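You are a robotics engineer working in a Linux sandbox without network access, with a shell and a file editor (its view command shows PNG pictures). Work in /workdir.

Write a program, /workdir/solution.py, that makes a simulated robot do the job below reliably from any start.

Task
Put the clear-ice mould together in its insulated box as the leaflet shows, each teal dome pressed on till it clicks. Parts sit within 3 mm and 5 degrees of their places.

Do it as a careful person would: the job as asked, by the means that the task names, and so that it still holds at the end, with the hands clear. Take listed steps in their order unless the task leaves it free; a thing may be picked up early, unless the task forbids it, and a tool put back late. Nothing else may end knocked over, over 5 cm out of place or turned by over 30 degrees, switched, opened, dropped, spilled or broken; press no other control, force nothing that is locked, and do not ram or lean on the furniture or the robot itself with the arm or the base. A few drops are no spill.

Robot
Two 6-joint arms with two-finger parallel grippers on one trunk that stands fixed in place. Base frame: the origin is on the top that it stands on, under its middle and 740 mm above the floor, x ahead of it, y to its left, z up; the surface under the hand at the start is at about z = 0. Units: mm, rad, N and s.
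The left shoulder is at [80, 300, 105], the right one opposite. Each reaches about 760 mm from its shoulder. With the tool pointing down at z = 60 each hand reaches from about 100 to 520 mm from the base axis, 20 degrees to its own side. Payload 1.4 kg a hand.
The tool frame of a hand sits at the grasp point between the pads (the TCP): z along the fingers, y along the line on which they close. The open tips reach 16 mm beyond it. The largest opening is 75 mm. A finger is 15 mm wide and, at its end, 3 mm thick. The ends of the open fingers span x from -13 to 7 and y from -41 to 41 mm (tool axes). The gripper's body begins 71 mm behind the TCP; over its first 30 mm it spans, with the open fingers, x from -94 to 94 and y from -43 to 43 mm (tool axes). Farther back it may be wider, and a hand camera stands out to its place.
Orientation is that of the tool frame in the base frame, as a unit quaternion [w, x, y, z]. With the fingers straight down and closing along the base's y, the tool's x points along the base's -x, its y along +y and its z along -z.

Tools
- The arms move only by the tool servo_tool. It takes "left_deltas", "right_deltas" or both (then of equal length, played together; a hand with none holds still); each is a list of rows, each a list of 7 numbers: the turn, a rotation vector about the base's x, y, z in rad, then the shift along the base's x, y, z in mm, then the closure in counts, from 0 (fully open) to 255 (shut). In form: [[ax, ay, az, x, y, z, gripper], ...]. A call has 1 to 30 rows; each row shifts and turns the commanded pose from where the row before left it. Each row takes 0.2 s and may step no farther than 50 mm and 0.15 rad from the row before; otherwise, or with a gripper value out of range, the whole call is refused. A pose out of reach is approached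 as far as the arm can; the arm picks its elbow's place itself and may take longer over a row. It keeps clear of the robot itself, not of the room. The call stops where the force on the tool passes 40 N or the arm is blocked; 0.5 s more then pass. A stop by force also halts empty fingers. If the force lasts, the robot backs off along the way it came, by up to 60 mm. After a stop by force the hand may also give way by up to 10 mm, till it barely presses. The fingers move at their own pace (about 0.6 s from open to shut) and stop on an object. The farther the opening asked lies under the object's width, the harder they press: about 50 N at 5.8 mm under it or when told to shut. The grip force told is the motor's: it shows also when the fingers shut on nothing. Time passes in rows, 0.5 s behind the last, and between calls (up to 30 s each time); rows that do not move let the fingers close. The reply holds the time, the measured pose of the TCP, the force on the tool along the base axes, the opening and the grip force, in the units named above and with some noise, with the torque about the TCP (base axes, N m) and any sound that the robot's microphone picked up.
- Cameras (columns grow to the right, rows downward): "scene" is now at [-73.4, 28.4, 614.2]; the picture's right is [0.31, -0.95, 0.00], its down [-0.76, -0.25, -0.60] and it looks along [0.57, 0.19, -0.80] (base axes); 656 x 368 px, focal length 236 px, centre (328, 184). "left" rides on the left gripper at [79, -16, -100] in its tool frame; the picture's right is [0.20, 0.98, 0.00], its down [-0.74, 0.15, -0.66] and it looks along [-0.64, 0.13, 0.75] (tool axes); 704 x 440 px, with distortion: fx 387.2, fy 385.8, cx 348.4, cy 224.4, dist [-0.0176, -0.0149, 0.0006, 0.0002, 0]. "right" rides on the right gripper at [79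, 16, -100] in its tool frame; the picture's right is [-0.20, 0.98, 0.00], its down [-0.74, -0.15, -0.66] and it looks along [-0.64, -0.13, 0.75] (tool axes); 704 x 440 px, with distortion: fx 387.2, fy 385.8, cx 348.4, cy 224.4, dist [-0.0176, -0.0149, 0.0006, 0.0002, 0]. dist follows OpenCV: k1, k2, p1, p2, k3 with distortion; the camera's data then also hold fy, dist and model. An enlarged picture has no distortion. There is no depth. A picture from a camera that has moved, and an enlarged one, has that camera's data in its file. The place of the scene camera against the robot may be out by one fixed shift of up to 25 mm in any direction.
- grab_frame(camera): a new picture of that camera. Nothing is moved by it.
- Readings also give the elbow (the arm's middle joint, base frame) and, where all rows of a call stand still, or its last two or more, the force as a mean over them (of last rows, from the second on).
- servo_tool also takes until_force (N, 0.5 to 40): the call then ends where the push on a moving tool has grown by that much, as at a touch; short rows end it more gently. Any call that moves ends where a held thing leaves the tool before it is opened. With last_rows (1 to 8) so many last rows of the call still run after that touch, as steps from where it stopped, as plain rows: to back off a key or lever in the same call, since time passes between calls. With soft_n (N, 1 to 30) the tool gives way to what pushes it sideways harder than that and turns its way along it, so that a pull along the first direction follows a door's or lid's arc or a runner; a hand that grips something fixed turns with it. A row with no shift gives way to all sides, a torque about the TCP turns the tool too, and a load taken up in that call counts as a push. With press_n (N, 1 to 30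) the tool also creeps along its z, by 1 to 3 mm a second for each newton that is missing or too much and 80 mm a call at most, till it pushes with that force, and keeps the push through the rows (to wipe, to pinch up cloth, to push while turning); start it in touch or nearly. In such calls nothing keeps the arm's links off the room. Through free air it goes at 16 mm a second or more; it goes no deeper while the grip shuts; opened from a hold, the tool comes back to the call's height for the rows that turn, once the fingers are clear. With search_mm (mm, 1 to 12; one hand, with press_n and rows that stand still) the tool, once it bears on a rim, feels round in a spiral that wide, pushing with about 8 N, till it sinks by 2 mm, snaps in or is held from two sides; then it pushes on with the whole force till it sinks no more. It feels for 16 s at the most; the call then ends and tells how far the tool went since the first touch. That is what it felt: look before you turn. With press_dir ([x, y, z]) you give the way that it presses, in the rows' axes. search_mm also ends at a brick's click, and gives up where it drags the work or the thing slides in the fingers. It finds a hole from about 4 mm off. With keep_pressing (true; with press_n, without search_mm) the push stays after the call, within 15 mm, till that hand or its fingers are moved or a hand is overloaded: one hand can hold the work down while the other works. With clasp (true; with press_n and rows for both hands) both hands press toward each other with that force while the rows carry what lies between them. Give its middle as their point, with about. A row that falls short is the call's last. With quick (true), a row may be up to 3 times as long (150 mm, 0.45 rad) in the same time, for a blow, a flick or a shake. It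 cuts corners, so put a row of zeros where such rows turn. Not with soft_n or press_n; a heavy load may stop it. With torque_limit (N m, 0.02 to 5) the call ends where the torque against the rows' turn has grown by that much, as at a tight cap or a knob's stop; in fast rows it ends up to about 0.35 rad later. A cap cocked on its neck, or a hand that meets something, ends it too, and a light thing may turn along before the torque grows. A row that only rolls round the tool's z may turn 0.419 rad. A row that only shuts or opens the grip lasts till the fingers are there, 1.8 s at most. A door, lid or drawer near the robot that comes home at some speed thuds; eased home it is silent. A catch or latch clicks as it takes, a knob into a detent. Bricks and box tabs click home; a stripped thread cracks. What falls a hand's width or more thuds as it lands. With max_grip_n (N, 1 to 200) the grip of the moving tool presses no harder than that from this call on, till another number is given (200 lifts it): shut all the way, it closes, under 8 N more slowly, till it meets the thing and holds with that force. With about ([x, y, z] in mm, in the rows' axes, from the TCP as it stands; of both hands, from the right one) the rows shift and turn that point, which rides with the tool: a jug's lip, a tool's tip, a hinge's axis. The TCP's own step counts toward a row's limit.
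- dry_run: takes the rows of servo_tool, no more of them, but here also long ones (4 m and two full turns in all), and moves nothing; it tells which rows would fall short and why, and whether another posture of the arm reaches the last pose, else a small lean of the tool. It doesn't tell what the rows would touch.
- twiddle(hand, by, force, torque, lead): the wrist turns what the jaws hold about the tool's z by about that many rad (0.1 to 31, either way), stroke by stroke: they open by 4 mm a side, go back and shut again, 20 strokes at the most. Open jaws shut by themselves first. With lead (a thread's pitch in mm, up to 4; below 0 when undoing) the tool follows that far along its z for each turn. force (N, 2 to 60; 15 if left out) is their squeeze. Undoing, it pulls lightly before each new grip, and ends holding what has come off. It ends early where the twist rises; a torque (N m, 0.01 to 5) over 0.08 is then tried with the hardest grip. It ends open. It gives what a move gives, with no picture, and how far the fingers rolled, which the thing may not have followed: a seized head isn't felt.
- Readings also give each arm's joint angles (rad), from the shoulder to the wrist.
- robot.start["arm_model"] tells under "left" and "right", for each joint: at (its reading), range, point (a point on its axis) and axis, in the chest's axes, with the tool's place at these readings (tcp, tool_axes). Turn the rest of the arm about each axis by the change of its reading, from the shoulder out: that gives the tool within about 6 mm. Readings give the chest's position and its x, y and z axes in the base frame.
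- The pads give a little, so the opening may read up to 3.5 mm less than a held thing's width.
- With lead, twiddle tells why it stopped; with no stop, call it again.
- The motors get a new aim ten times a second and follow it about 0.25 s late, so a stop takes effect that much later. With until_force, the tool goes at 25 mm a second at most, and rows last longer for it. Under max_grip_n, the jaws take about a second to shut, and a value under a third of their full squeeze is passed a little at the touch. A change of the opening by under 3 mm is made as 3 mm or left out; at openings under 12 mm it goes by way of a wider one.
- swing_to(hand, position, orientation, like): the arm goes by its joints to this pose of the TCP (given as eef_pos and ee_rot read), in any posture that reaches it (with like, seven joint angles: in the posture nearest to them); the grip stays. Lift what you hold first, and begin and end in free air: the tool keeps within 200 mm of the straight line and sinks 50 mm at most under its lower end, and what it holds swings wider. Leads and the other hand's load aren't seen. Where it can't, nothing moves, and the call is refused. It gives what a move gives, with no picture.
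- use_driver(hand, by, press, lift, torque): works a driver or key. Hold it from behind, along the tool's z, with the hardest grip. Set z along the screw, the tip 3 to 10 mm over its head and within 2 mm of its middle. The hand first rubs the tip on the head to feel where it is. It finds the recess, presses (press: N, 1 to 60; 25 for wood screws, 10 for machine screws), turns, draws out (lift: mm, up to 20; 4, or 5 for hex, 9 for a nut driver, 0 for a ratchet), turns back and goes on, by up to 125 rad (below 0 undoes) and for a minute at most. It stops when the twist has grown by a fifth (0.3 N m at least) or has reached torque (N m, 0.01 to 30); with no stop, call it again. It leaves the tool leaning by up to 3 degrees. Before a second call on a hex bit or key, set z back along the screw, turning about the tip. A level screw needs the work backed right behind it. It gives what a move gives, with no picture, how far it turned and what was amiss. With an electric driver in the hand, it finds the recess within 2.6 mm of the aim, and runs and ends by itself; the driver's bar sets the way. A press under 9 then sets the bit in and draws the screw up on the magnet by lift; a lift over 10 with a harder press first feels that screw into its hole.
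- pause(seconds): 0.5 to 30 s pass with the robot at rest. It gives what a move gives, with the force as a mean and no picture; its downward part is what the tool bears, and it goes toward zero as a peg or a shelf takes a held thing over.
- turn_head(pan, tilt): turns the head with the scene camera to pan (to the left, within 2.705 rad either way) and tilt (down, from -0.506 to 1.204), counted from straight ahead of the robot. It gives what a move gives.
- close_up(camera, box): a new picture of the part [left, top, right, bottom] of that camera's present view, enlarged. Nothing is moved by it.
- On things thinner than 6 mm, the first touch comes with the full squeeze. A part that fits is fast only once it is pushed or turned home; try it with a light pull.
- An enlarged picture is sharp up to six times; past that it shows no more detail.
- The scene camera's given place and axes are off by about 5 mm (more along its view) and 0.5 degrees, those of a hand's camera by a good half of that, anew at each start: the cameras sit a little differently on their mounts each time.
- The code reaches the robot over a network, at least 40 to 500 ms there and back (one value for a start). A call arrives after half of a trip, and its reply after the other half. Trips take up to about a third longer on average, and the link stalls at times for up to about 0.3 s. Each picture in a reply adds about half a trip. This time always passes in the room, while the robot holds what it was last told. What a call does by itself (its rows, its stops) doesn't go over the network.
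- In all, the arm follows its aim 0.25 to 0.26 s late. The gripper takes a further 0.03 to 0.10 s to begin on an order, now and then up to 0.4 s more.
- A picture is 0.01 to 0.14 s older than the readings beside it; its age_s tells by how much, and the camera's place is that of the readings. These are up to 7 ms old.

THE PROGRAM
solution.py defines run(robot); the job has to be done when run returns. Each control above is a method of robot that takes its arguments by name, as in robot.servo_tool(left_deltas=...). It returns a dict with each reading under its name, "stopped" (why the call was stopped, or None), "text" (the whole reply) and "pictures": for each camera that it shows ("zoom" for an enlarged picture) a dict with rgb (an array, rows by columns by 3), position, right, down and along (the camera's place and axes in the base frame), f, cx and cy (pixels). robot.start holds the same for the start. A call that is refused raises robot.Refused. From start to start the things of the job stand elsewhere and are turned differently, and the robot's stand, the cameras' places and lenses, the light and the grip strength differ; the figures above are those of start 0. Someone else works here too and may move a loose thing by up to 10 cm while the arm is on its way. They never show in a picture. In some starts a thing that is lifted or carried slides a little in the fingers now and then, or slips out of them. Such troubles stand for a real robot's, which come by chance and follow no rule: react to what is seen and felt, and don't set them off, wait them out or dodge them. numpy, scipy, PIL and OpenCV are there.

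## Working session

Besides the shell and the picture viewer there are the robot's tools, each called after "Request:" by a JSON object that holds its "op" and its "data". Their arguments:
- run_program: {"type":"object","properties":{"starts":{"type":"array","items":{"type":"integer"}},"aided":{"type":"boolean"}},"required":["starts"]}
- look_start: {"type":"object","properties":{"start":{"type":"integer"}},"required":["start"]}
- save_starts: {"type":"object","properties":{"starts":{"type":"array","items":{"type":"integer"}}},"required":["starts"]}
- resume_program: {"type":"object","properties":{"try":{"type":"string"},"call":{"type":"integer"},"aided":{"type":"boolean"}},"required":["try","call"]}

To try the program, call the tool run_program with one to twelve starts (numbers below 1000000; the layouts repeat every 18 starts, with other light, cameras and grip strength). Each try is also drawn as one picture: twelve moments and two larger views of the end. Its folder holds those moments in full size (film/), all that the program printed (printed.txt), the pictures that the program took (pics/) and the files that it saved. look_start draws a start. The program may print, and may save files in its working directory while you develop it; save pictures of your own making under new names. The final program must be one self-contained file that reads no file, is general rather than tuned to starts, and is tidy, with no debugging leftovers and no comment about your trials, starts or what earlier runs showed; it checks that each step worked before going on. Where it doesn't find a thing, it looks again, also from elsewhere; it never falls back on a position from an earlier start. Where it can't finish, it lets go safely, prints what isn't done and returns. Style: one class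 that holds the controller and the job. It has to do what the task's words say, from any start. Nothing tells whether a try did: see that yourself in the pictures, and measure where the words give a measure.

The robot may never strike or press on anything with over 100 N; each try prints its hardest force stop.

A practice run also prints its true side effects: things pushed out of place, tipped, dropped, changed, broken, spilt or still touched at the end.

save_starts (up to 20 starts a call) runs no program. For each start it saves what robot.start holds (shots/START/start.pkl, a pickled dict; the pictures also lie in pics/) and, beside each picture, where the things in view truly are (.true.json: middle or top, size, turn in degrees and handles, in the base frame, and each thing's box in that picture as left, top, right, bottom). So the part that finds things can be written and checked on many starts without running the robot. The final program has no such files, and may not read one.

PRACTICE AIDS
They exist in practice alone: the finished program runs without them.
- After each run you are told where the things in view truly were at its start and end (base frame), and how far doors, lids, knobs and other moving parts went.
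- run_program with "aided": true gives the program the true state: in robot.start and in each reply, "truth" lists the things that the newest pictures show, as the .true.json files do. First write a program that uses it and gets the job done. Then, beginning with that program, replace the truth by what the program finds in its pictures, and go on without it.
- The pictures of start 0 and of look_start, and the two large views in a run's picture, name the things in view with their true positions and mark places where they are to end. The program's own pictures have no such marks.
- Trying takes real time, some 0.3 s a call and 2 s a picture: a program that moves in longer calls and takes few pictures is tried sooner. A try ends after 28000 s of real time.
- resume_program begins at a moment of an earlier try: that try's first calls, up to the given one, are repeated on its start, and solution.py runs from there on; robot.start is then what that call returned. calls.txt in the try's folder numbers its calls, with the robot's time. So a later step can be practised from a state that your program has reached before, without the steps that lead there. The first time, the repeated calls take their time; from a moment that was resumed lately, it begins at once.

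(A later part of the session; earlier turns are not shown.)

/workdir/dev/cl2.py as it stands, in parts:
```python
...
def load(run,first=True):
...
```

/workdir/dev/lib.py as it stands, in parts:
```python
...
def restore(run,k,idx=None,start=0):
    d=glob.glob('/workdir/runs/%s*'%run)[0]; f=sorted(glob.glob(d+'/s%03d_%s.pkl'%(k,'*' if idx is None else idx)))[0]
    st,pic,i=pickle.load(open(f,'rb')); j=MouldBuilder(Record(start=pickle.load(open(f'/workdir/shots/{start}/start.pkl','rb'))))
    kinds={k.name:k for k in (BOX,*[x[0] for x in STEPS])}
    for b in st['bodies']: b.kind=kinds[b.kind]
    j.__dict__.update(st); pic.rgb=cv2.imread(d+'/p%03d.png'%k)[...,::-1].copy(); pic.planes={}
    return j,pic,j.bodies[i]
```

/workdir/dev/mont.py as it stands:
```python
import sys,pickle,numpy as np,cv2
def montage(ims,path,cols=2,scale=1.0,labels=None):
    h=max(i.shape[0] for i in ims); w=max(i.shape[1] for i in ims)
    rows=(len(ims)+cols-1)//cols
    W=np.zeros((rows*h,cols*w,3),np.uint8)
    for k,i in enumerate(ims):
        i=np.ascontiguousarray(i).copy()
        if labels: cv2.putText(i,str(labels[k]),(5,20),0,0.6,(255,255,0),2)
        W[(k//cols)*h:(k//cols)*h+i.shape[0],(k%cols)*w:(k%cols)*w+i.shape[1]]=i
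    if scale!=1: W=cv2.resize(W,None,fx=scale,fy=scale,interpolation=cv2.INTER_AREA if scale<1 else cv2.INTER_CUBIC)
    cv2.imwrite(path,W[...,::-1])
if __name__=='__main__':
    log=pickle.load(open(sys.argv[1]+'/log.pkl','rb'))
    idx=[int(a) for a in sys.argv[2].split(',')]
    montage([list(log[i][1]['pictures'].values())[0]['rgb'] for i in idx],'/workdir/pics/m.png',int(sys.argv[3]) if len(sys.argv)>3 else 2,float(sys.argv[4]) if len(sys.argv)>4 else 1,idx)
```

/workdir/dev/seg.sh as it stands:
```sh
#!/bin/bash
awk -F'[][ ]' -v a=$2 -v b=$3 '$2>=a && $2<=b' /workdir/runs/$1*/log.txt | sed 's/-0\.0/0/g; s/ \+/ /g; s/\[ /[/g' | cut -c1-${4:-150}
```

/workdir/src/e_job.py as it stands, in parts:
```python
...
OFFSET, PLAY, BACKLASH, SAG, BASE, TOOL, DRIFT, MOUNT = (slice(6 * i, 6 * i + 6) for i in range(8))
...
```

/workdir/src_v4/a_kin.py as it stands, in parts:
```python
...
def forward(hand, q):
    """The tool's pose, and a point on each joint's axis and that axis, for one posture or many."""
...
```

```bash
cd /workdir; dev/sum.sh 019_start26; dev/sum.sh 019_start33; dev/sum.sh 019_start | grep -E "==|nopick|-F|SLIP|False|NOTE|detour|fallen|!" | grep -v -E "^[0-9]+ dome [lr][0-9]+: !snap(@[0-9]+)?$" | awk '/==/{skip=($2~/start26|start33/)} !skip' | cut -c1-200
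```

```text
== 019_start26
33 long l30: (0.1 0.1 0.3|0.3)
81 long l15: (-0.4 -0.8 0.1|0)
109 short l27: (-0.1 0.4 0|0.2)
139 short l18: (-0.2 0.7 0|0.2)
186 deck l12: (0.9 0.5 0|0.1)
213 cup r24: (-0.2 0.3 -0.1|0.2)
243 cup l15: (0.3 -0.5 -0.1|0.5)
269 cup l27: (0.4 -0.1 0|0.2)
295 dome r27: !snap@18 !stopped in row 10 (right hand): the arm was blocked (hand on  !opped (right hand): the arm was blocked (hand on something ou
336 dome l21: PRESS-F@398 False unseen
423 dome l42: LOWER-F@482 LOWER-F@522 LOWER-F@562 LOWER-F@603
629 dome r33: nopick
644 dome l42: LOWER-F@701 LOWER-F@741 LOWER-F@781 end@803 1287s
== 019_start33
31 long l30: (0.3 -0.5 0.1|0.4)
65 long l15: (-0.3 -0.2 0.1|0.1)
92 short l27: (-0.2 0.5 0|0)
124 short l21: (0.1 -0.8 0.1|0.2)
162 deck l15: (1.1 0.5 0.1|0.1)
192 cup r27: nopick
201 cup r27: (-0.2 0 -0.2|0.3)
229 cup l27: (0.1 0.4 0|0.4)
255 cup l27: (-0.4 0.4 0|0.2)
280 dome r27: !thudstopped in row 9 (right hand): the held thing left the tool;  SLIP 291 (506.2 -126.2 230.7|-0.3 -13.8 36.4) False unseen
308 dome r39: !snap@15
349 dome l39: LOWER-F@401 PRESS-F@448 False (8.5 -2.6 0.2|3.7)
466 dome l18: False unseen end@658 1035s
== 019_start19
== 019_start20
333 dome l15: !stopped in row 1 (left hand): the held thing left the tool; t SLIP 345 (307.9 -62.1 73.1|-0.2 -0.4 -0.3) False unseen
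== 019_start21
== 019_start23
264 cup l18: !None left hand out of reach, approached as far as the arm can !None left hand out of reach, approached as far as the arm can !None left hand out of reach, approached as far as the arm ca
333 dome r18: nopick
== 019_start25
131 short l6: detour
449 vent l36: detour fallen
476 vent l27: fallen (-0.1 -0.2 0|0.4) end@504 993s
== 019_start27
337 dome l15: PRESS-F@368 (0 0 0.2|0.1)
461 vent l42: !None left hand out of reach, approached as far as the arm can !None left hand out of reach, approached as far as the arm can !None left hand out of reach, approached as far as the arm c
526 vent r33: detour fallen
559 vent l30: fallen (-0.1 -0.3 0|0.1) end@588 985s
== 019_start29
== 019_start30
374 dome l9: PRESS-F@399 (0 -0.1 0.3|0.1)
== 019_start43
== 019_start45
323 dome l15: PRESS-F@357 (0 0 0.1|0.3)
522 vent l42: !None left hand out of reach, approached as far as the arm can !None left hand out of reach, approached as far as the arm can !None left hand out of reach, approached as far as the arm c
572 vent r36: detour fallen
605 vent r30: fallen (0.1 0.1 -0.1|0.3) end@655 1151s
```

```bash
cd /workdir; dev/seg.sh 019_start26 310 424 175 | grep -v trial | grep -v -E "(box|deck) OK" | cut -c1-165 | head -150
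```

```text
[310 516] o099 right cup OK 0.55/0.56 56 of 125 u2 0.9 d [0. 0.1 -0. ] [0.2 0.2 0. ] (451.7 23.1 60.3|0.3 0 89.9)
[310 516] o099 right dome held OK 0.81 97 of 119 u2 0.3 d [-0.1 -0.3 -0. ] [-0.6 -0.4 0.3] (451.1 14.9 120.6|0.3 -2.3 65.3)
[311 519] move r 6 (450.5 21.8 99.4|0.2 -0.9 65.9) e [-0.4 -2.3 -3.8] eq [-5 2 8 3 7 1] F [-1 -1 0] gap 57.0 
[312 520] move r 1 (452.8 23.1 100.9|-0.2 -1.4 65.9) e [1.6 -0.3 1.6] eq [-2 -1 -4 -2 -3 -1] F [0 -1 0] gap 57.0 
[313 522] move r 1 (452.2 22.7 100.7|-0.2 -1.3 65.9) e [0.7 -1.2 0.1] eq [-2 -1 2 0 0 1] F [0 0 -1] gap 57.0 
[314 522] o100 right cup FAIL 0.41/0.64 20 of 73 u2 0.5 d [-0. 0. -0.] [0. 0.1 0.1] 
[314 522] o100 right dome held OK 0.63/0.63 78 of 119 u2 0.2 d [-0. -0. -0.] [-0.1 -0. 0. ] (453.1 22.1 98.3|-0.4 -1.0 66.0)
[315 524] move r 1 (453.1 22.0 99.8|-0.4 -1.1 66.0) e [1.1 -0.8 -0.5] eq [0 4 -6 4 -7 2] F [1 2 0] gap 57.0 
[316 525] move r 1 (452.8 22.7 99.1|-0.2 -1.2 66.0) e [0.4 0.2 -0.9] eq [0 1 2 -3 -2 2] F [2 1 0] gap 57.0 
[317 526] move r 1 (452.8 22.7 99.0|-0.2 -1.1 66.0) e [0.8 -0.3 -0. ] eq [0 0 0 -1 -4 2] F [2 1 1] gap 57.0 
[318 527] move r 1 (452.6 22.6 98.9|-0.3 -1.2 66.1) e [0.4 -0.4 -0.3] eq [0 -3 6 -5 -4 1] F [0 0 0] gap 57.0 
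[319 528] move r 1 (452.2 23.2 99.0|-0.2 -1.2 66.1) e [0.1 0.4 0.1] eq [1 1 -2 1 -2 1] F [0 0 0] gap 57.0 
[320 528] o101 right cup FAIL 0.00/0.64 0 of 78 
[320 528] o101 right dome held OK 0.65/0.64 81 of 119 u2 0.1 d [0. -0. -0.] [-0.1 -0. 0. ] (452.1 22.9 98.6|-0.1 -1.2 66.1)
[321 531] move r 3 (451.7 22.7 89.6|0.4 -0.4 66.1) e [-0.4 -0.3 -1.7] eq [-1 -3 12 -7 2 0] F [-2 -2 -1] gap 57.0 
[321 531] LOWER True
[321 531] PUT True
[322 532] move r 1 (451.6 23.5 86.5|1.0 0.1 66.0) e [0.4 0.3 4.6] eq [-2 5 -26 17 5 -2] F [-2 -1 9] gap 57.0 push 6
[323 533] move r 1 (450.3 22.9 86.5|0.8 -0.3 66.1) e [-1.9 0.3 5.4] eq [1 -20 17 -10 3 -2] F [2 2 11] gap 57.0 push 8
[324 534] move r 1 (449.9 22.4 85.1|1.4 0.7 66.0) e [-1.8 0.2 2.6] eq [1 10 -31 30 5 -3] F [-1 0 12] gap 57.0 push 11
[325 536] move r 1 (449.4 21.7 84.7|1.3 0.5 66.1) e [-2.2 -0.9 3. ] eq [-1 -6 -2 11 5 0] F [0 1 15] gap 57.0 push 13
[326 537] move r 1 (448.2 22.1 80.9|1.7 0.7 66.1) e [-3.4 -0.4 -1. ] eq [0 -6 13 1 11 -2] F [0 0 20] gap 57.0 push 16
[327 538] !! servo_tool None heard: snap
[327 538] move r 1 (448.1 22.6 80.7|1.8 0.8 66.1) e [-3.3 0.2 -2. ] eq [0 2 2 9 12 -2] F [-3 -1 20] gap 57.0 push 18
[328 539] move r 1 (450.4 23.7 86.6|1.1 0 66.2) e [2.3 0.3 7.5] eq [1 -9 -8 -3 -9 2] F [-2 -1 5] gap 57.0 push 4
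[328 539] PRESS True
[329 540] move r 1 z 108.4 e [1.7 -0.7 2.5] eq [-1 1 -10 5 -5 2] F [2 1 2] gap 57.0 
[330 542] grip 67 gap 67.0 dz -4.5
[331 543] move r 3 z 127.8 e [0.3 0.9 0.1] eq [1 -4 8 -9 0 -1] F [-2 -2 -2] gap 67.0 
[332 547] !! servo_tool stopped in row 10 (right hand): the arm was blocked (hand on something outside); the commanded pose is now the measured one stopped in row 10
[332 547] move r 9 z 103.3 e [10.3 65.3 -68.2] eq [-47 149 135 -286 465 -17] F [-26 -16 2] gap 66.6 
[332 547] LET_GO None
[333 549] !! swing_to stopped (right hand): the arm was blocked (hand on something outside); the commanded pose is now the measured one stopped (right hand): the arm
[335 558] move r 36 z 146.3 e [-11.3 -2.8 -45. ] eq [-135 -41 211 -153 103 12] F [1 2 -1] gap 67.0 
[336 561] move r 10 z 153.9 e [-7.8 -1.5 -37.4] eq [-132 -30 174 -122 124 23] F [-2 -1 0] gap 67.0 
[336 561] PLAN dome left tilt 21 grip [0. 0. 11.] cost 2.5 (310.3 -156.1 0|-0.1 -0.1 0.0) -> (452.1 101.5 88.2|0 0.1 89.8)
[337 561] o102 scene cup OK 0.78 132 of 176 u2 1.8 d [0.5 0. 0. ] [0.4 0.4 -0.2] (451.9 102.1 59.6|0.3 0.1 89.8)
[338 564] move r 5 z 153.7 e [-7.9 -2.8 -37.7] eq [-146 -27 174 -125 138 23] F [-1 0 -1] gap 67.0 
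[339 568] move r 10 z 153.2 e [-8.7 -3. -37.9] eq [-141 -34 179 -131 130 35] F [0 0 0] gap 67.0 
[340 574] move l 28 z 95.4 e [2.4 -5. 4.9] eq [3 -4 -7 -19 -13 -17] F [-1 2 0] gap 75.1 
[341 574] o103 left dome OK 0.92 92 of 111 u2 1.2 d [-0.1 -0. 0. ] [0.9 1.4 1. ] (311.0 -154.6 0.1|-0.1 -0.1 0.0)
[342 577] move l 6 z 50.5 e [4.1 0.3 1.9] eq [9 -13 19 -23 -8 -11] F [0 0 0] gap 75.1 
[343 577] o104 left dome OK 0.93 111 of 128 u2 0.4 d [0. 0. -0.] [-1.9 -0.5 -0.2] (309.3 -155.0 0.1|-0.1 -0.1 0.0)
[344 579] move l 1 z 51.1 e [2.2 -0.5 1. ] eq [7 -1 0 -6 -13 -4] F [0 0 -1] gap 75.1 
[345 580] move l 1 z 50.0 e [1.6 0.5 1. ] eq [5 -3 2 -3 -6 -3] F [1 -1 0] gap 75.1 
[346 582] move l 4 z 23.6 e [3.1 -0.1 1.8] eq [10 -9 12 -17 -17 -10] F [0 0 1] gap 75.1 
[347 583] move l 1 z 23.3 e [2.2 -0.7 1.9] eq [5 -4 2 -8 -8 -4] F [0 0 1] gap 75.1 
[348 584] move l 1 z 22.8 e [0.9 0.6 -0.1] eq [5 -2 4 -4 -10 -11] F [0 -2 1] gap 75.1 
[349 586] grip 0 gap 58.1 dz 0
[349 586] TAKE_HOLD True
[350 588] move l 4 (310.9 -153.5 15.7|-2.1 1.5 -1.5) e [2.1 1.4 -2.2] eq [4 -1 11 -10 0 -10] F [0 0 -1] gap 58.1 
[351 590] move l 4 (303.7 -144.6 68.2|-2.4 1.6 -1.7) e [2.7 1.2 -0.5] eq [7 -5 11 -11 -7 -16] F [1 -1 -1] gap 58.1 
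[352 594] move l 14 (449.6 110.8 118.6|-0.5 -0.4 -18.8) e [0.7 6.9 -1.6] eq [18 12 -15 26 -14 -24] F [-1 0 0] gap 58.1 
[353 594] o105 left cup OK 0.67/0.69 74 of 112 u2 1.7 d [-0.1 -0.1 0. ] [-0.2 0.2 0.1] (451.5 102.0 59.9|0.3 0.0 89.8)
[353 594] o105 left dome held OK 0.76 87 of 121 u2 5.1 d [1.1 -0.9 0.3] [0.5 -0.3 1.8] (451.0 111.0 121.3|0.5 -1.4 -18.4)
[354 597] move l 6 (454.9 103.4 107.8|-0.9 -2.2 -18.8) e [2.9 1.1 7.2] eq [10 1 -28 18 -17 -18] F [0 1 1] gap 58.1 
[355 598] move l 1 (451.0 102.2 97.3|-2.0 0.3 -19.0) e [-0.2 1.1 -5.1] eq [6 18 -9 12 -12 -4] F [-2 2 -2] gap 58.1 
[356 599] move l 1 (454.5 104.4 100.6|-1.9 -0.4 -19.2) e [2.9 2.7 0.4] eq [8 6 -10 5 -1 -11] F [0 0 -1] gap 58.1 
[357 600] move l 1 (451.5 103.7 105.9|-3.2 0.2 -19.2) e [-0.4 1.7 5.2] eq [7 1 -23 25 -10 -4] F [-2 1 -2] gap 58.1 
[358 601] move l 1 (452.7 103.2 98.3|-3.8 1.1 -19.7) e [1.1 1.2 -4. ] eq [6 13 -5 4 -8 -11] F [-3 2 -2] gap 58.1 
[359 602] move l 1 (455.0 102.1 105.8|-4.7 0.2 -20.2) e [3.1 0.4 5.4] eq [6 4 -25 12 -10 -13] F [0 0 0] gap 58.1 
[360 602] o106 left cup OK 0.65/0.67 67 of 108 u2 0.7 d [-0.1 -0.1 -0. ] [-0.2 -0.1 -0. ] (451.6 102.0 60.0|0.2 0 89.8)
[360 602] o106 left dome held OK 0.68/0.72 83 of 121 u2 0.5 d [0.2 -0.1 0. ] [-0. 0.1 0. ] (455.0 101.9 105.1|-4.5 0.2 -20.2)
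[361 605] move l 1 (452.3 101.9 97.5|-5.0 2.1 -20.7) e [0.4 -0.1 -4.7] eq [2 20 -15 14 -7 -10] F [-3 0 -1] gap 58.1 
[362 606] move l 1 (455.7 101.6 103.7|-5.1 1.1 -20.9) e [3.7 -0.1 3.6] eq [3 5 -21 5 -3 -7] F [-1 0 -1] gap 58.1 
[363 607] move l 1 (454.0 101.9 98.2|-6.0 2.9 -21.0) e [2.1 0.2 -3.3] eq [6 23 -24 15 -12 -6] F [-3 0 0] gap 58.1 
[364 608] move l 1 (452.0 102.7 103.8|-6.5 3.0 -21.5) e [0. 1. 3.6] eq [4 4 -20 19 -8 -12] F [-2 1 -2] gap 58.1 
[365 609] move l 1 (455.6 101.8 98.3|-7.0 3.5 -22.1) e [3.9 -0. -3.5] eq [5 25 -26 10 -8 -15] F [-3 1 -1] gap 58.1 
[366 610] move l 1 (452.7 103.7 103.9|-7.7 4.0 -22.0) e [0.6 2. 3.5] eq [7 4 -19 18 -7 -5] F [-1 0 -2] gap 58.1 
[367 610] o107 left cup FAIL 0.48/0.55 42 of 95 u2 0.2 d [-0. 0. -0.] [-0.1 -0.1 -0. ] 
[367 610] o107 left dome held OK 0.69/0.68 80 of 120 u2 0.3 d [0.1 -0. 0. ] [-0. 0. 0.] (452.8 103.1 103.7|-7.7 4.0 -22.1)
[368 613] move l 1 (456.0 101.4 101.0|-8.1 4.2 -22.7) e [4.1 -0.8 -0.8] eq [2 20 -30 10 -3 -13] F [-1 1 -1] gap 58.1 
[369 614] move l 1 (452.5 102.8 107.9|-8.7 4.6 -23.4) e [0.2 1. 6.7] eq [4 2 -30 26 -8 -16] F [-4 1 -2] gap 58.1 
[370 615] move l 1 (455.3 101.4 97.9|-9.1 5.8 -24.0) e [3.5 -0.7 -4.7] eq [2 31 -33 16 -4 -13] F [-2 1 -1] gap 58.1 
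[371 616] move l 1 (451.5 103.1 102.1|-9.7 6.3 -24.3) e [-0.5 1.3 1.8] eq [4 4 -13 16 -8 -10] F [0 1 -1] gap 58.1 
[372 617] move l 1 (458.8 100.2 109.6|-9.9 4.3 -25.0) e [6.5 -1.5 7.3] eq [2 9 -44 8 -4 -15] F [-3 1 -2] gap 58.1 
[373 618] move l 1 (453.5 102.1 100.5|-10.6 7.7 -25.0) e [1.1 0.3 -2.6] eq [3 32 -44 32 -5 -4] F [-4 0 -1] gap 58.1 
[374 618] o108 left cup OK 0.52/0.60 42 of 88 u2 0.1 d [-0. -0. 0.] [-0.1 -0. -0. ] (451.6 102.0 59.9|0.2 0 89.8)
[374 618] o108 left dome held OK 0.74/0.75 86 of 120 u2 0.3 d [0.1 -0. 0. ] [-0. 0. 0.] (452.6 102.0 101.1|-10.5 7.7 -25.1)
[375 621] move l 1 (452.4 102.6 108.4|-11.0 7.4 -25.3) e [0.2 0.8 7.4] eq [4 5 -38 29 -8 -8] F [-4 1 -2] gap 58.1 
[376 622] move l 1 (455.4 102.3 100.0|-11.6 8.2 -25.6) e [3.5 0.4 -2.7] eq [5 21 -24 8 -6 -10] F [-3 0 0] gap 58.1 
[377 623] move l 1 (457.2 102.1 107.7|-12.2 7.7 -25.5) e [4.7 0.4 7.3] eq [5 14 -55 23 -4 -5] F [-3 0 -2] gap 58.1 
[378 624] move l 1 (462.1 100.5 101.3|-13.3 7.9 -25.4) e [9.3 -1. -1.7] eq [8 19 -26 -18 -10 -4] F [0 0 1] gap 58.1 
[379 626] move l 1 (466.9 98.7 108.6|-14.0 6.2 -25.2) e [12.8 -2.4 6.6] eq [6 -2 -24 -37 -8 -6] F [-2 0 -1] gap 58.1 
[380 627] move l 1 (467.9 98.1 106.1|-15.0 6.4 -25.0) e [13.2 -2.8 2.5] eq [6 -5 0 -56 -10 -6] F [-2 1 2] gap 58.1 
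[381 627] o109 left deck WIDE 0.24/0.94 113 of 120 u2 0.3 d [0.2 -0. -0.1] [-0.3 -2. 0. ] (454.2 101.5 72.9|0 0.2 89.7)
[381 627] o109 left cup WIDE 0.22/0.75 82 of 115 u2 0.5 d [-0.5 0.1 0. ] [-1.5 -2.1 -0.5] (455.6 100.2 59.5|-0.1 0.1 89.7)
[381 627] o109 left dome held OK 0.77 90 of 119 u2 0.2 d [0. 0. 0.] [-0. 0. 0.] (467.8 98.2 105.9|-15.0 6.4 -25.0)
[382 634] move l 16 (460.8 102.3 97.3|-1.0 -1.2 -19.0) e [4.6 1.2 -2.9] eq [12 24 -26 12 -19 -24] F [4 -1 1] gap 58.1 
[383 636] move l 2 (460.3 101.2 101.4|-0.6 -1.7 -18.9) e [4.6 1.3 1. ] eq [10 15 -26 11 -12 -20] F [3 -1 2] gap 58.1 
[384 637] move l 1 (454.7 101.1 101.1|-1.4 -0.5 -19.1) e [-0.8 1.7 0. ] eq [6 1 -2 9 -9 -4] F [-3 1 -1] gap 58.1 
[385 638] move l 1 (457.7 100.1 104.8|-1.8 -1.3 -19.7) e [2.3 0.5 3.6] eq [5 1 -13 5 -8 -14] F [-3 0 -3] gap 58.1 
[386 639] move l 1 (454.8 101.5 96.9|-2.3 0.5 -20.1) e [-0.7 1.4 -4.6] eq [5 15 -6 13 -10 -12] F [-2 1 -1] gap 58.1 
[387 640] move l 1 (460.1 99.2 105.2|-2.8 -1.0 -20.7) e [4.3 -0.7 5.4] eq [4 5 -27 7 -8 -12] F [-2 0 -2] gap 58.1 
[388 642] move l 6 (463.0 99.8 92.0|-2.9 0.5 -21.1) e [2.9 0.7 3.4] eq [5 3 -16 6 -6 -12] F [-3 1 1] gap 58.1 
[389 643] move l 1 (463.2 99.9 91.9|-3.0 0.9 -21.2) e [0.2 0.2 3.4] eq [2 0 -13 11 -3 -2] F [-4 2 2] gap 58.1 
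[389 643] LOWER True
[389 643] PUT True
[390 644] move l 1 (462.9 100.1 88.5|-3.3 2.2 -21.3) e [0.1 0.1 4.5] eq [2 10 -35 31 -6 -3] F [-3 1 9] gap 58.1 push 6
[391 646] move l 1 (463.0 100.1 88.5|-3.3 2.0 -21.3) e [0.2 0.4 4.8] eq [2 3 -24 22 -4 -3] F [2 0 12] gap 58.1 push 10
[392 647] move l 1 (462.4 99.9 87.6|-3.3 1.8 -21.3) e [-0.5 0.2 3.9] eq [1 -3 -10 12 -4 -3] F [0 -1 14] gap 58.1 push 13
[393 648] move l 1 (462.5 100.8 85.5|-3.3 2.3 -21.2) e [-0.2 1.1 1.4] eq [4 6 -16 17 -5 -3] F [-3 1 21] gap 58.1 push 17
[394 649] move l 1 (460.9 100.0 84.0|-3.7 2.8 -21.2) e [-1.7 -0. -0.1] eq [4 11 -17 22 -14 0] F [1 -1 21] gap 58.1 push 21
[395 650] move l 1 (459.3 100.4 82.4|-3.7 2.9 -21.4) e [-3.8 -0.5 -1.4] eq [1 3 0 14 -14 -2] F [1 -1 21] gap 58.1 push 25
[396 651] move l 1 (460.0 101.1 83.0|-3.7 3.2 -21.3) e [-2.7 0.7 -1.1] eq [4 13 -18 28 -14 -3] F [-2 -1 21] gap 58.1 push 28
[397 652] move l 1 (458.5 101.5 80.2|-3.7 3.4 -21.3) e [-4.2 1.1 -3.7] eq [3 9 -1 19 -12 -3] F [2 -2 27] gap 58.1 push 32
[398 654] move l 1 (461.6 99.4 86.6|-4.1 2.3 -21.6) e [2.9 -1.8 6.6] eq [2 -3 -18 2 -9 -4] F [-2 0 2] gap 58.1 push 4
[398 654] PRESS False
[399 655] move l 1 z 111.9 e [1.5 0.7 4.4] eq [4 4 -23 16 -4 -7] F [-4 1 -1] gap 58.1 
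[400 656] grip 67 gap 67.0 dz 1.2
[401 658] move l 4 z 139.0 e [5.6 3.5 2.2] eq [11 25 -52 28 -4 -22] F [-3 1 -1] gap 67.0 
[402 660] move l 6 z 184.8 e [24.1 -2.8 3.7] eq [12 6 -13 -87 -1 -16] F [-3 1 -2] gap 67.0 
[402 660] LET_GO None
[403 660] o110 left cup FAIL 0.00 0 of 4 
[403 660] o110 left dome FAIL 0.00/0.63 0 of 93 
[404 667] move l 25 z 194.3 e [4.8 1.1 1.7] eq [-13 5 -9 -6 -4 7] F [0 0 0] gap 67.0 
[405 670] move r 6 z 152.9 e [-8.5 -2.9 -38.4] eq [-149 -27 177 -127 141 31] F [0 0 -1] gap 67.0 
[406 673] move r 10 z 153.5 e [-10.6 -1.7 -37.8] eq [-147 -32 176 -120 132 42] F [0 0 1] gap 67.0 
[407 673] o111 scene cup FAIL 0.51/0.00 20 of 32 u2 0.4 d [0.1 0. -0. ] [0.2 -0.5 0.1] 
[407 673] o111 scene dome FAIL 0.37/0.51 34 of 115 u2 0.1 d [0. 0.1 -0. ] [0.1 -0.3 0.1] 
[408 676] move r 5 z 153.4 e [-8.9 -2.4 -37.8] eq [-150 -30 176 -125 143 40] F [-1 -1 -1] gap 67.0 
[409 679] move r 10 z 154.5 e [-8.5 -3.7 -36.7] eq [-140 -27 169 -124 128 31] F [0 0 0] gap 67.0 
[410 684] move l 17 z 176.3 e [6. -0.9 2.1] eq [11 15 -25 0 -19 -13] F [-2 1 -1] gap 75.1 
[411 684] o112 left cup OK 0.65/0.71 24 of 34 u2 0.3 d [0.1 0.1 -0. ] [-0.2 -0.5 -0. ] (454.2 101.3 60.0|-0.1 0.1 89.7)
[411 684] o112 left dome FAIL 0.36/0.56 33 of 116 u2 0.3 d [-0. -0. 0.] [0.1 0.1 -0.1] 
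[412 689] move l 17 z 194.0 e [3.8 2.4 1.3] eq [-10 8 -9 -7 -3 -12] F [0 0 1] gap 75.1 
[412 689] SEATED False unseen
[413 691] move r 5 z 153.4 e [-8. -2.9 -38.1] eq [-145 -25 174 -125 138 31] F [-1 0 0] gap 67.0 
[414 694] move r 10 z 154.2 e [-10.2 -2.5 -37.1] eq [-145 -30 172 -120 129 38] F [0 -1 0] gap 67.0 
[422 699] move r 5 z 152.5 e [-8.7 -1.5 -39. ] eq [-142 -29 179 -124 136 37] F [-2 1 0] gap 67.0 
[423 702] move r 10 z 153.4 e [-10.2 -2.6 -37.8] eq [-146 -32 176 -124 130 38] F [0 0 0] gap 67.0 
[423 702] PLAN dome left tilt 42 grip [0. 0. 11.] cost 5.7 (437.1 -204.8 -0.1|0 0 0.0) -> (453.1 100.9 87.8|0 0.1 89.8)
[424 702] o119 scene cup FAIL 0.25/0.26 55 of 179 u2 0.7 d [0.2 0.2 -0. ] [-0.1 -0.6 0.1] 
```

```bash
cd /workdir/dev; python3 - <<'E'
from lib import *
m=pickle.load(open('/workdir/runs/019_start26/moves.pkl','rb'))
for r in m:
    if r['n'] in (309,321,329,331,332): print(r['n'],'q0',r['q0'],'\n',r['path'][-9:],'\n q',r['q'],'cmd',r['cmd'])
j,pic,b=restore('019_start26',101); a=j.arms['right']; print(a.low,a.high,np.degrees(j.x[a.errors][OFFSET]),j.x[a.errors][SAG])
E
grep -n "^\[33[23] " ../runs/019_start26/log.txt | cut -c1-420; sed -n 330,336p ../runs/019_start26/calls.txt | cut -c1-200
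```

```text
309 q0 [ 0.27  0.81 -0.75 -0.72  0.04  0.11] 
 [[ 0.63  0.23 -0.75 -0.47  0.32  0.77]
 [ 0.64  0.3  -0.75 -0.46  0.33  0.8 ]
 [ 0.65  0.37 -0.75 -0.45  0.34  0.82]
 [ 0.66  0.45 -0.75 -0.45  0.34  0.82]
 [ 0.66  0.52 -0.75 -0.45  0.34  0.83]
 [ 0.66  0.6  -0.75 -0.45  0.34  0.83]
 [ 0.66  0.64 -0.75 -0.45  0.34  0.83]
 [ 0.66  0.67 -0.75 -0.45  0.34  0.83]
 [ 0.66  0.68 -0.75 -0.45  0.34  0.83]] 
 q [ 0.65  0.69 -0.76 -0.44  0.36  0.83] cmd [ 0.66  0.7  -0.78 -0.44  0.35  0.83]
321 q0 [ 0.67  0.71 -0.72 -0.49  0.35  0.82] 
 [[ 0.67  0.72 -0.72 -0.49  0.35  0.82]
 [ 0.67  0.72 -0.72 -0.49  0.35  0.82]
 [ 0.67  0.73 -0.72 -0.49  0.35  0.82]] 
 q [ 0.67  0.73 -0.71 -0.5   0.35  0.82] cmd [ 0.67  0.75 -0.73 -0.49  0.35  0.82]
329 q0 [ 0.67  0.73 -0.72 -0.49  0.35  0.82] 
 [[ 0.67  0.73 -0.72 -0.49  0.35  0.82]] 
 q [ 0.67  0.73 -0.73 -0.49  0.35  0.82] cmd [ 0.67  0.73 -0.72 -0.49  0.35  0.82]
331 q0 [ 0.67  0.73 -0.71 -0.5   0.35  0.82] 
 [[ 0.67  0.74 -0.75 -0.46  0.35  0.83]
 [ 0.66  0.74 -0.79 -0.43  0.35  0.83]
 [ 0.66  0.75 -0.84 -0.38  0.35  0.83]] 
 q [ 0.66  0.75 -0.83 -0.39  0.35  0.83] cmd [ 0.65  0.78 -0.86 -0.37  0.36  0.84]
332 q0 [ 0.66  0.75 -0.83 -0.39  0.35  0.83] 
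 [[ 0.66  0.76 -0.87 -0.36  0.35  0.84]
 [ 0.65  0.77 -0.91 -0.33  0.35  0.84]
 [ 0.65  0.78 -0.95 -0.3   0.35  0.84]
 [ 0.65  0.8  -1.01 -0.26  0.35  0.84]
 [ 0.65  0.82 -1.07 -0.22  0.35  0.84]
 [ 0.64  0.94 -1.33 -0.08  0.35  0.85]
 [ 0.64  0.93 -1.33 -0.07  0.36  0.85]
 [ 0.64  0.92 -1.33 -0.06  0.36  0.85]
 [ 0.64  0.92 -1.33 -0.05  0.36  0.85]] 
 q [ 0.59  1.07 -1.2  -0.33  0.82  0.84] cmd [ 0.59  1.07 -1.2  -0.33  0.82  0.84]
[-2.58 -1.54 -1.22 -3.11 -1.54 -2.06] [ 3.02  2.06  1.48 -0.03  1.54  2.06] [-0.6   0.3  -0.29  8.99  1.76  1.15] [ 0.    0.   -0.    0.01  0.01  0.  ]
566:[332 547]   !! servo_tool stopped in row 10 (right hand): the arm was blocked (hand on something outside); the commanded pose is now the measured one stopped in row 10 (right hand): the arm was blocked (hand on something outside); the commanded pose is now the measured one
567:[332 547]     move r 9 z 103.3 e [ 10.3  65.3 -68.2] eq [ -47  149  135 -286  465  -17] F [-26 -16   2] gap 66.6 
568:[332 547] LET_GO None
569:[333 549]   !! swing_to stopped (right hand): the arm was blocked (hand on something outside); the commanded pose is now the measured one stopped (right hand): the arm was blocked (hand on something outside); the commanded pose is now the measured one
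330 541.6 s servo_tool
331 543.1 s servo_tool
332 547.3 s servo_tool
333 548.6 s swing_to
334 555.4 s servo_tool
335 557.7 s servo_tool
336 560.7 s servo_tool
```

```bash
cd /workdir/dev; grep -h "out of reach" ../runs/019_start2[37]/log.txt ../runs/019_start45/log.txt | cut -c1-330 | awk '!s[$1]++' | head -14; python3 - <<'E'
from lib import *
import re
for s in (23,27,45):
    m=pickle.load(open(f'/workdir/runs/019_start{s}/moves.pkl','rb'))
    ns=[int(l[1:].split()[0]) for l in open(f'/workdir/runs/019_start{s}/log.txt') if 'out of reach' in l]
    for r in m:
        if r['n'] in ns[:1]+ns[-1:]: print(s,r['n'],len(r['path']),'q0',r['q0'],'goal',r['path'][-1],'q',r['q'],forward(r['hand'],r['q'])[0][:3,3])
E
```

```text
[270 445]   !! servo_tool None left hand out of reach, approached as far as the arm can: row 4 (row 4: the arm would meet the robot's body; short by 7.0 mm and 0.0 rad)
[271 446]   !! servo_tool None left hand out of reach, approached as far as the arm can: row 1 (row 1: the arm would meet the robot's body; short by 12.0 mm and 0.052 rad)
[272 447]   !! servo_tool None left hand out of reach, approached as far as the arm can: row 1 (row 1: the arm would meet the robot's body; short by 12.0 mm and 0.052 rad)
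[273 448]   !! servo_tool None left hand out of reach, approached as far as the arm can: row 1 (row 1: the arm would meet the robot's body; short by 10.0 mm and 0.052 rad)
[274 449]   !! servo_tool None left hand out of reach, approached as far as the arm can: row 1 (row 1: the arm would meet the robot's body; short by 11.0 mm and 0.052 rad)
[468 752]   !! servo_tool None left hand out of reach, approached as far as the arm can: row 2 (row 2: the arm would meet the robot's body; short by 5.0 mm and 0.0 rad)
[469 753]   !! servo_tool None left hand out of reach, approached as far as the arm can: row 1 (row 1: the arm would meet the robot's body; short by 15.0 mm and 0.017 rad)
[470 754]   !! servo_tool None left hand out of reach, approached as far as the arm can: row 1 (row 1: the arm would meet the robot's body; short by 17.0 mm and 0.035 rad)
[471 755]   !! servo_tool None left hand out of reach, approached as far as the arm can: row 1 (row 1: the arm would meet the robot's body; short by 18.0 mm and 0.052 rad)
[472 756]   !! servo_tool None left hand out of reach, approached as far as the arm can: row 1 (row 1: the arm would meet the robot's body; short by 18.0 mm and 0.052 rad)
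[529 903]   !! servo_tool None left hand out of reach, approached as far as the arm can: row 3 (row 3: the arm would meet the robot's body; short by 7.0 mm and 0.0 rad)
[530 904]   !! servo_tool None left hand out of reach, approached as far as the arm can: row 1 (row 1: the arm would meet the robot's body; short by 18.0 mm and 0.035 rad)
[531 905]   !! servo_tool None left hand out of reach, approached as far as the arm can: row 1 (row 1: the arm would meet the robot's body; short by 17.0 mm and 0.035 rad)
[532 906]   !! servo_tool None left hand out of reach, approached as far as the arm can: row 1 (row 1: the arm would meet the robot's body; short by 18.0 mm and 0.035 rad)
23 270 4 q0 [-1.37  0.64 -0.28 -0.39 -0.33  1.47] goal [-1.38  0.65 -0.2  -0.49 -0.33  1.48] q [-1.38  0.65 -0.23 -0.46 -0.33  1.47] [  49.57 -142.18   51.79]
23 274 1 q0 [-1.38  0.65 -0.22 -0.47 -0.33  1.47] goal [-1.38  0.66 -0.22 -0.46 -0.34  1.47] q [-1.38  0.65 -0.22 -0.47 -0.33  1.48] [  49.3  -141.74   49.71]
27 468 4 q0 [-1.29  0.7  -0.36 -0.85 -0.62 -0.88] goal [-1.31  0.73 -0.31 -0.95 -0.61 -0.85] q [-1.3   0.71 -0.34 -0.89 -0.62 -0.87] [ 135.   -228.77   58.99]
27 472 1 q0 [-1.3   0.71 -0.33 -0.9  -0.62 -0.86] goal [-1.3   0.73 -0.33 -0.91 -0.65 -0.86] q [-1.3   0.71 -0.33 -0.9  -0.62 -0.86] [ 134.93 -229.16   57.2 ]
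45 529 4 q0 [-1.29  0.69 -0.34 -0.86 -0.62 -0.88] goal [-1.31  0.73 -0.31 -0.95 -0.61 -0.85] q [-1.3   0.7  -0.32 -0.9  -0.62 -0.87] [ 134.22 -228.35   56.93]
45 533 1 q0 [-1.3   0.7  -0.32 -0.9  -0.62 -0.87] goal [-1.3   0.73 -0.32 -0.92 -0.64 -0.86] q [-1.3   0.7  -0.32 -0.9  -0.62 -0.87] [ 134.13 -228.37   56.29]
```

```bash
cd /workdir; dev/seg.sh 019_start33 349 470 175 | grep -v trial | grep -v -E "(box|deck) OK" | cut -c1-135 | awk 'NR<=45 || /LOWER|PRESS|PUT|SEATED|PLAN|!!/'
```

```text
[349 603] PLAN dome left tilt 39 grip [0. 0. 11.] cost 4.9 (277.4 -279.4 0|-0.1 0 0.0) -> (462.1 101.2 88.1|0.0 0.1 90.4)
[350 603] o122 scene cup OK 0.81 143 of 182 u2 2.2 d [0.5 0.2 -0. ] [0.4 0.3 -0.2] (462.3 101.7 59.5|0.5 0.4 90.3)
[352 616] move l 33 z 90.6 e [1.5 -0.5 5. ] eq [4 -39 65 -59 -12 -26] F [0 3 -1] gap 75.0 
[353 616] o123 left dome OK 0.94 97 of 108 u2 0.3 d [0. 0. -0.] [-1.4 0.8 -0.4] (276.2 -278.9 0|-0.1 0 0.0)
[354 619] move l 6 z 48.1 e [2.4 1. 2.6] eq [4 -34 64 -55 -2 -19] F [0 1 -1] gap 75.0 
[355 619] o124 left dome OK 0.96 122 of 132 u2 0.2 d [-0. -0. 0.] [0.9 0.8 -0. ] (277.1 -278.1 -0.1|-0.1 0 0.0)
[356 621] move l 1 z 35.9 e [-0.3 4.1 -10.5] eq [2 -3 39 -20 -3 -10] F [0 -1 1] gap 75.0 
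[357 622] move l 3 z 45.1 e [0.4 1.8 -1. ] eq [0 -23 52 -39 -1 -23] F [-1 4 -1] gap 75.0 
[358 624] move l 4 z 17.9 e [3. 2.5 -1.3] eq [5 -26 60 -48 -2 -18] F [-1 4 0] gap 75.0 
[359 625] move l 1 z 17.7 e [1.5 -1.3 0.3] eq [0 -18 46 -52 6 -5] F [0 -2 1] gap 75.0 
[360 626] move l 1 z 17.3 e [0.9 -0.3 0.8] eq [0 -14 32 -34 -1 -21] F [2 -3 3] gap 75.0 
[361 628] move l 1 z 17.3 e [0.7 0.1 0.6] eq [0 -14 30 -31 2 -15] F [0 -1 1] gap 75.0 
[362 629] move l 1 z 17.3 e [0.5 0.2 0.4] eq [1 -8 16 -16 -2 -9] F [1 -4 2] gap 75.0 
[363 631] grip 0 gap 58.4 dz -0.1
[363 631] TAKE_HOLD True
[364 633] move l 4 (278.3 -277.5 19.5|-0.9 -0.7 -4.2) e [0.5 0.4 1.4] eq [1 -18 36 -34 -2 -12] F [0 -2 -1] gap 58.4 
[365 635] move l 4 (265.1 -252.9 63.5|-0.3 -0.4 -4.4) e [0.5 3.6 -1.3] eq [3 -25 51 -34 -8 -19] F [0 -3 0] gap 58.4 
[366 641] move l 23 (460.5 111.1 116.3|-0.2 -0.9 -42.7) e [-0.8 4.1 -2.8] eq [13 16 -14 33 -15 -34] F [-1 -1 0] gap 58.4 
[367 641] o125 left cup FAIL 0.50/0.68 77 of 174 u2 1.1 d [0.1 -0.1 0. ] [-0.2 0.2 0.2] 
[367 641] o125 left dome held OK 0.86 68 of 79 u2 0.8 d [-0.5 -0.3 -0. ] [0.8 -0.6 1.1] (461.1 110.1 118.1|-0.7 -1.4 -42.8)
[368 644] move l 5 (463.9 105.1 100.1|-0.2 -1.8 -42.6) e [0.8 2.1 -0.7] eq [11 14 -16 25 -21 -38] F [3 0 0] gap 58.4 
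[369 645] move l 1 (461.9 101.9 102.1|-1.1 -2.7 -43.7) e [0.1 1.4 0.5] eq [6 1 -1 8 -10 -22] F [-2 -1 -1] gap 58.4 
[370 645] o126 left cup FAIL 0.46/0.61 47 of 125 u2 0.9 d [0. -0.1 0. ] [-0.1 0.3 0.2] 
[370 645] o126 left dome held OK 0.90 72 of 80 u2 0.4 d [-0.2 -0.2 0. ] [0.1 -0. 0. ] (461.3 101.6 102.2|-1.5 -2.9 -43.6)
[371 648] move l 1 (464.3 102.7 104.3|-0.8 -3.8 -44.5) e [1.6 1.4 1.8] eq [5 1 -7 8 -4 -24] F [-2 1 -1] gap 58.4 
[372 649] move l 1 (461.9 102.8 100.3|-2.0 -3.3 -45.0) e [-0.7 1.2 -1.8] eq [5 9 -7 16 -10 -18] F [-2 0 -1] gap 58.4 
[373 650] move l 1 (464.1 101.9 105.3|-1.7 -4.6 -46.0) e [1.6 0.4 4.3] eq [4 0 -14 13 -7 -25] F [-2 0 -1] gap 58.4 
[374 651] move l 1 (459.7 103.5 98.8|-3.2 -3.6 -46.4) e [-2.8 2. -3.2] eq [6 8 0 20 -11 -20] F [-3 0 -1] gap 58.4 
[375 652] move l 1 (463.2 103.4 103.4|-2.7 -5.2 -47.4) e [1. 1.7 3.5] eq [6 -1 -10 15 -7 -26] F [-2 1 -2] gap 58.4 
[376 653] move l 1 (461.9 103.8 98.2|-3.7 -5.1 -48.1) e [-0.5 2. -4.2] eq [6 14 -5 18 -6 -28] F [-2 0 -1] gap 58.4 
[377 653] o127 left cup WIDE 0.39/0.69 43 of 74 u2 0.7 d [-0.9 -1.5 0. ] [-1.5 0.3 0.2] (461.7 100.1 60.1|-0.3 -1.1 90.4)
[377 653] o127 left dome held OK 0.99 87 of 88 u2 0.1 d [-0.1 -0. -0. ] [-0. 0. 0.] (461.3 103.9 97.9|-4.0 -5.1 -48.1)
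[378 656] move l 1 (465.6 100.0 108.2|-3.9 -7.7 -49.3) e [3.4 0.3 5.3] eq [4 4 -25 17 -5 -27] F [0 0 0] gap 58.4 
[379 657] move l 1 (458.3 100.6 98.5|-6.6 -5.6 -49.1) e [-3.6 1.2 -4.9] eq [3 17 -7 28 -8 -11] F [-2 0 -1] gap 58.4 
[380 658] move l 1 (464.4 99.3 106.3|-4.9 -7.8 -50.7) e [2.9 -0.1 5.6] eq [1 2 -25 19 -1 -34] F [-1 0 0] gap 58.4 
[381 659] move l 1 (459.6 101.5 98.3|-6.5 -6.2 -51.3) e [-2.2 2.1 -4.1] eq [4 22 -19 40 -3 -32] F [-2 0 -2] gap 58.4 
[382 660] move l 1 (464.5 100.6 104.7|-5.6 -8.2 -52.2) e [2.8 1.1 3.4] eq [5 3 -17 12 -3 -26] F [0 1 -1] gap 58.4 
[383 661] move l 1 (459.8 100.8 99.1|-7.4 -6.9 -52.8) e [-2. 1.3 -3.8] eq [2 24 -25 42 0 -28] F [-2 1 -1] gap 58.4 
[384 661] o128 left cup OK 0.57/0.56 43 of 102 u2 1.0 d [0.1 -0.2 -0. ] [-0.1 0.2 -0. ] (461.6 100.2 60.0|-0.3 -1.3 90.4)
[384 661] o128 left dome held OK 0.98 86 of 88 u2 0.2 d [-0. -0. -0.] [-0.1 0. 0. ] (459.7 101.4 98.8|-7.5 -6.9 -52.8)
[385 664] move l 1 (465.1 99.8 105.0|-6.5 -9.1 -53.8) e [3.3 0.4 5.1] eq [4 0 -18 10 -5 -27] F [-3 0 -3] gap 58.4 
[386 666] move l 1 (459.5 101.7 97.9|-9.0 -7.2 -53.7) e [-2.3 2.4 -4.9] eq [5 27 -22 42 -4 -19] F [-2 0 0] gap 58.4 
[387 667] move l 1 (465.7 99.3 107.2|-7.6 -9.7 -54.9) e [4. -0.3 6. ] eq [1 6 -33 20 0 -30] F [-2 0 -1] gap 58.4 
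[388 668] move l 1 (459.3 101.8 99.1|-10.3 -7.4 -55.0) e [-2.6 2.4 -4. ] eq [5 32 -35 57 -3 -27] F [-3 0 -1] gap 58.4 
[389 669] move l 1 (465.0 100.4 105.8|-9.2 -9.5 -56.1) e [3.3 0.8 5.6] eq [3 7 -34 26 0 -33] F [-2 0 -2] gap 58.4 
[401 685] LOWER False
[439 739] LOWER True
[439 739] PUT True
[448 750] PRESS False
[458 774] SEATED False (8.5 -2.6 0.2|3.7)
[466 774] PLAN dome left tilt 18 grip [0. 0. 11.] cost 5.3 (464.3 108.8 87.8|2.3 3.0 90.4) -> (461.8 100.3 87.7|0.0 0.1 90.4)
```

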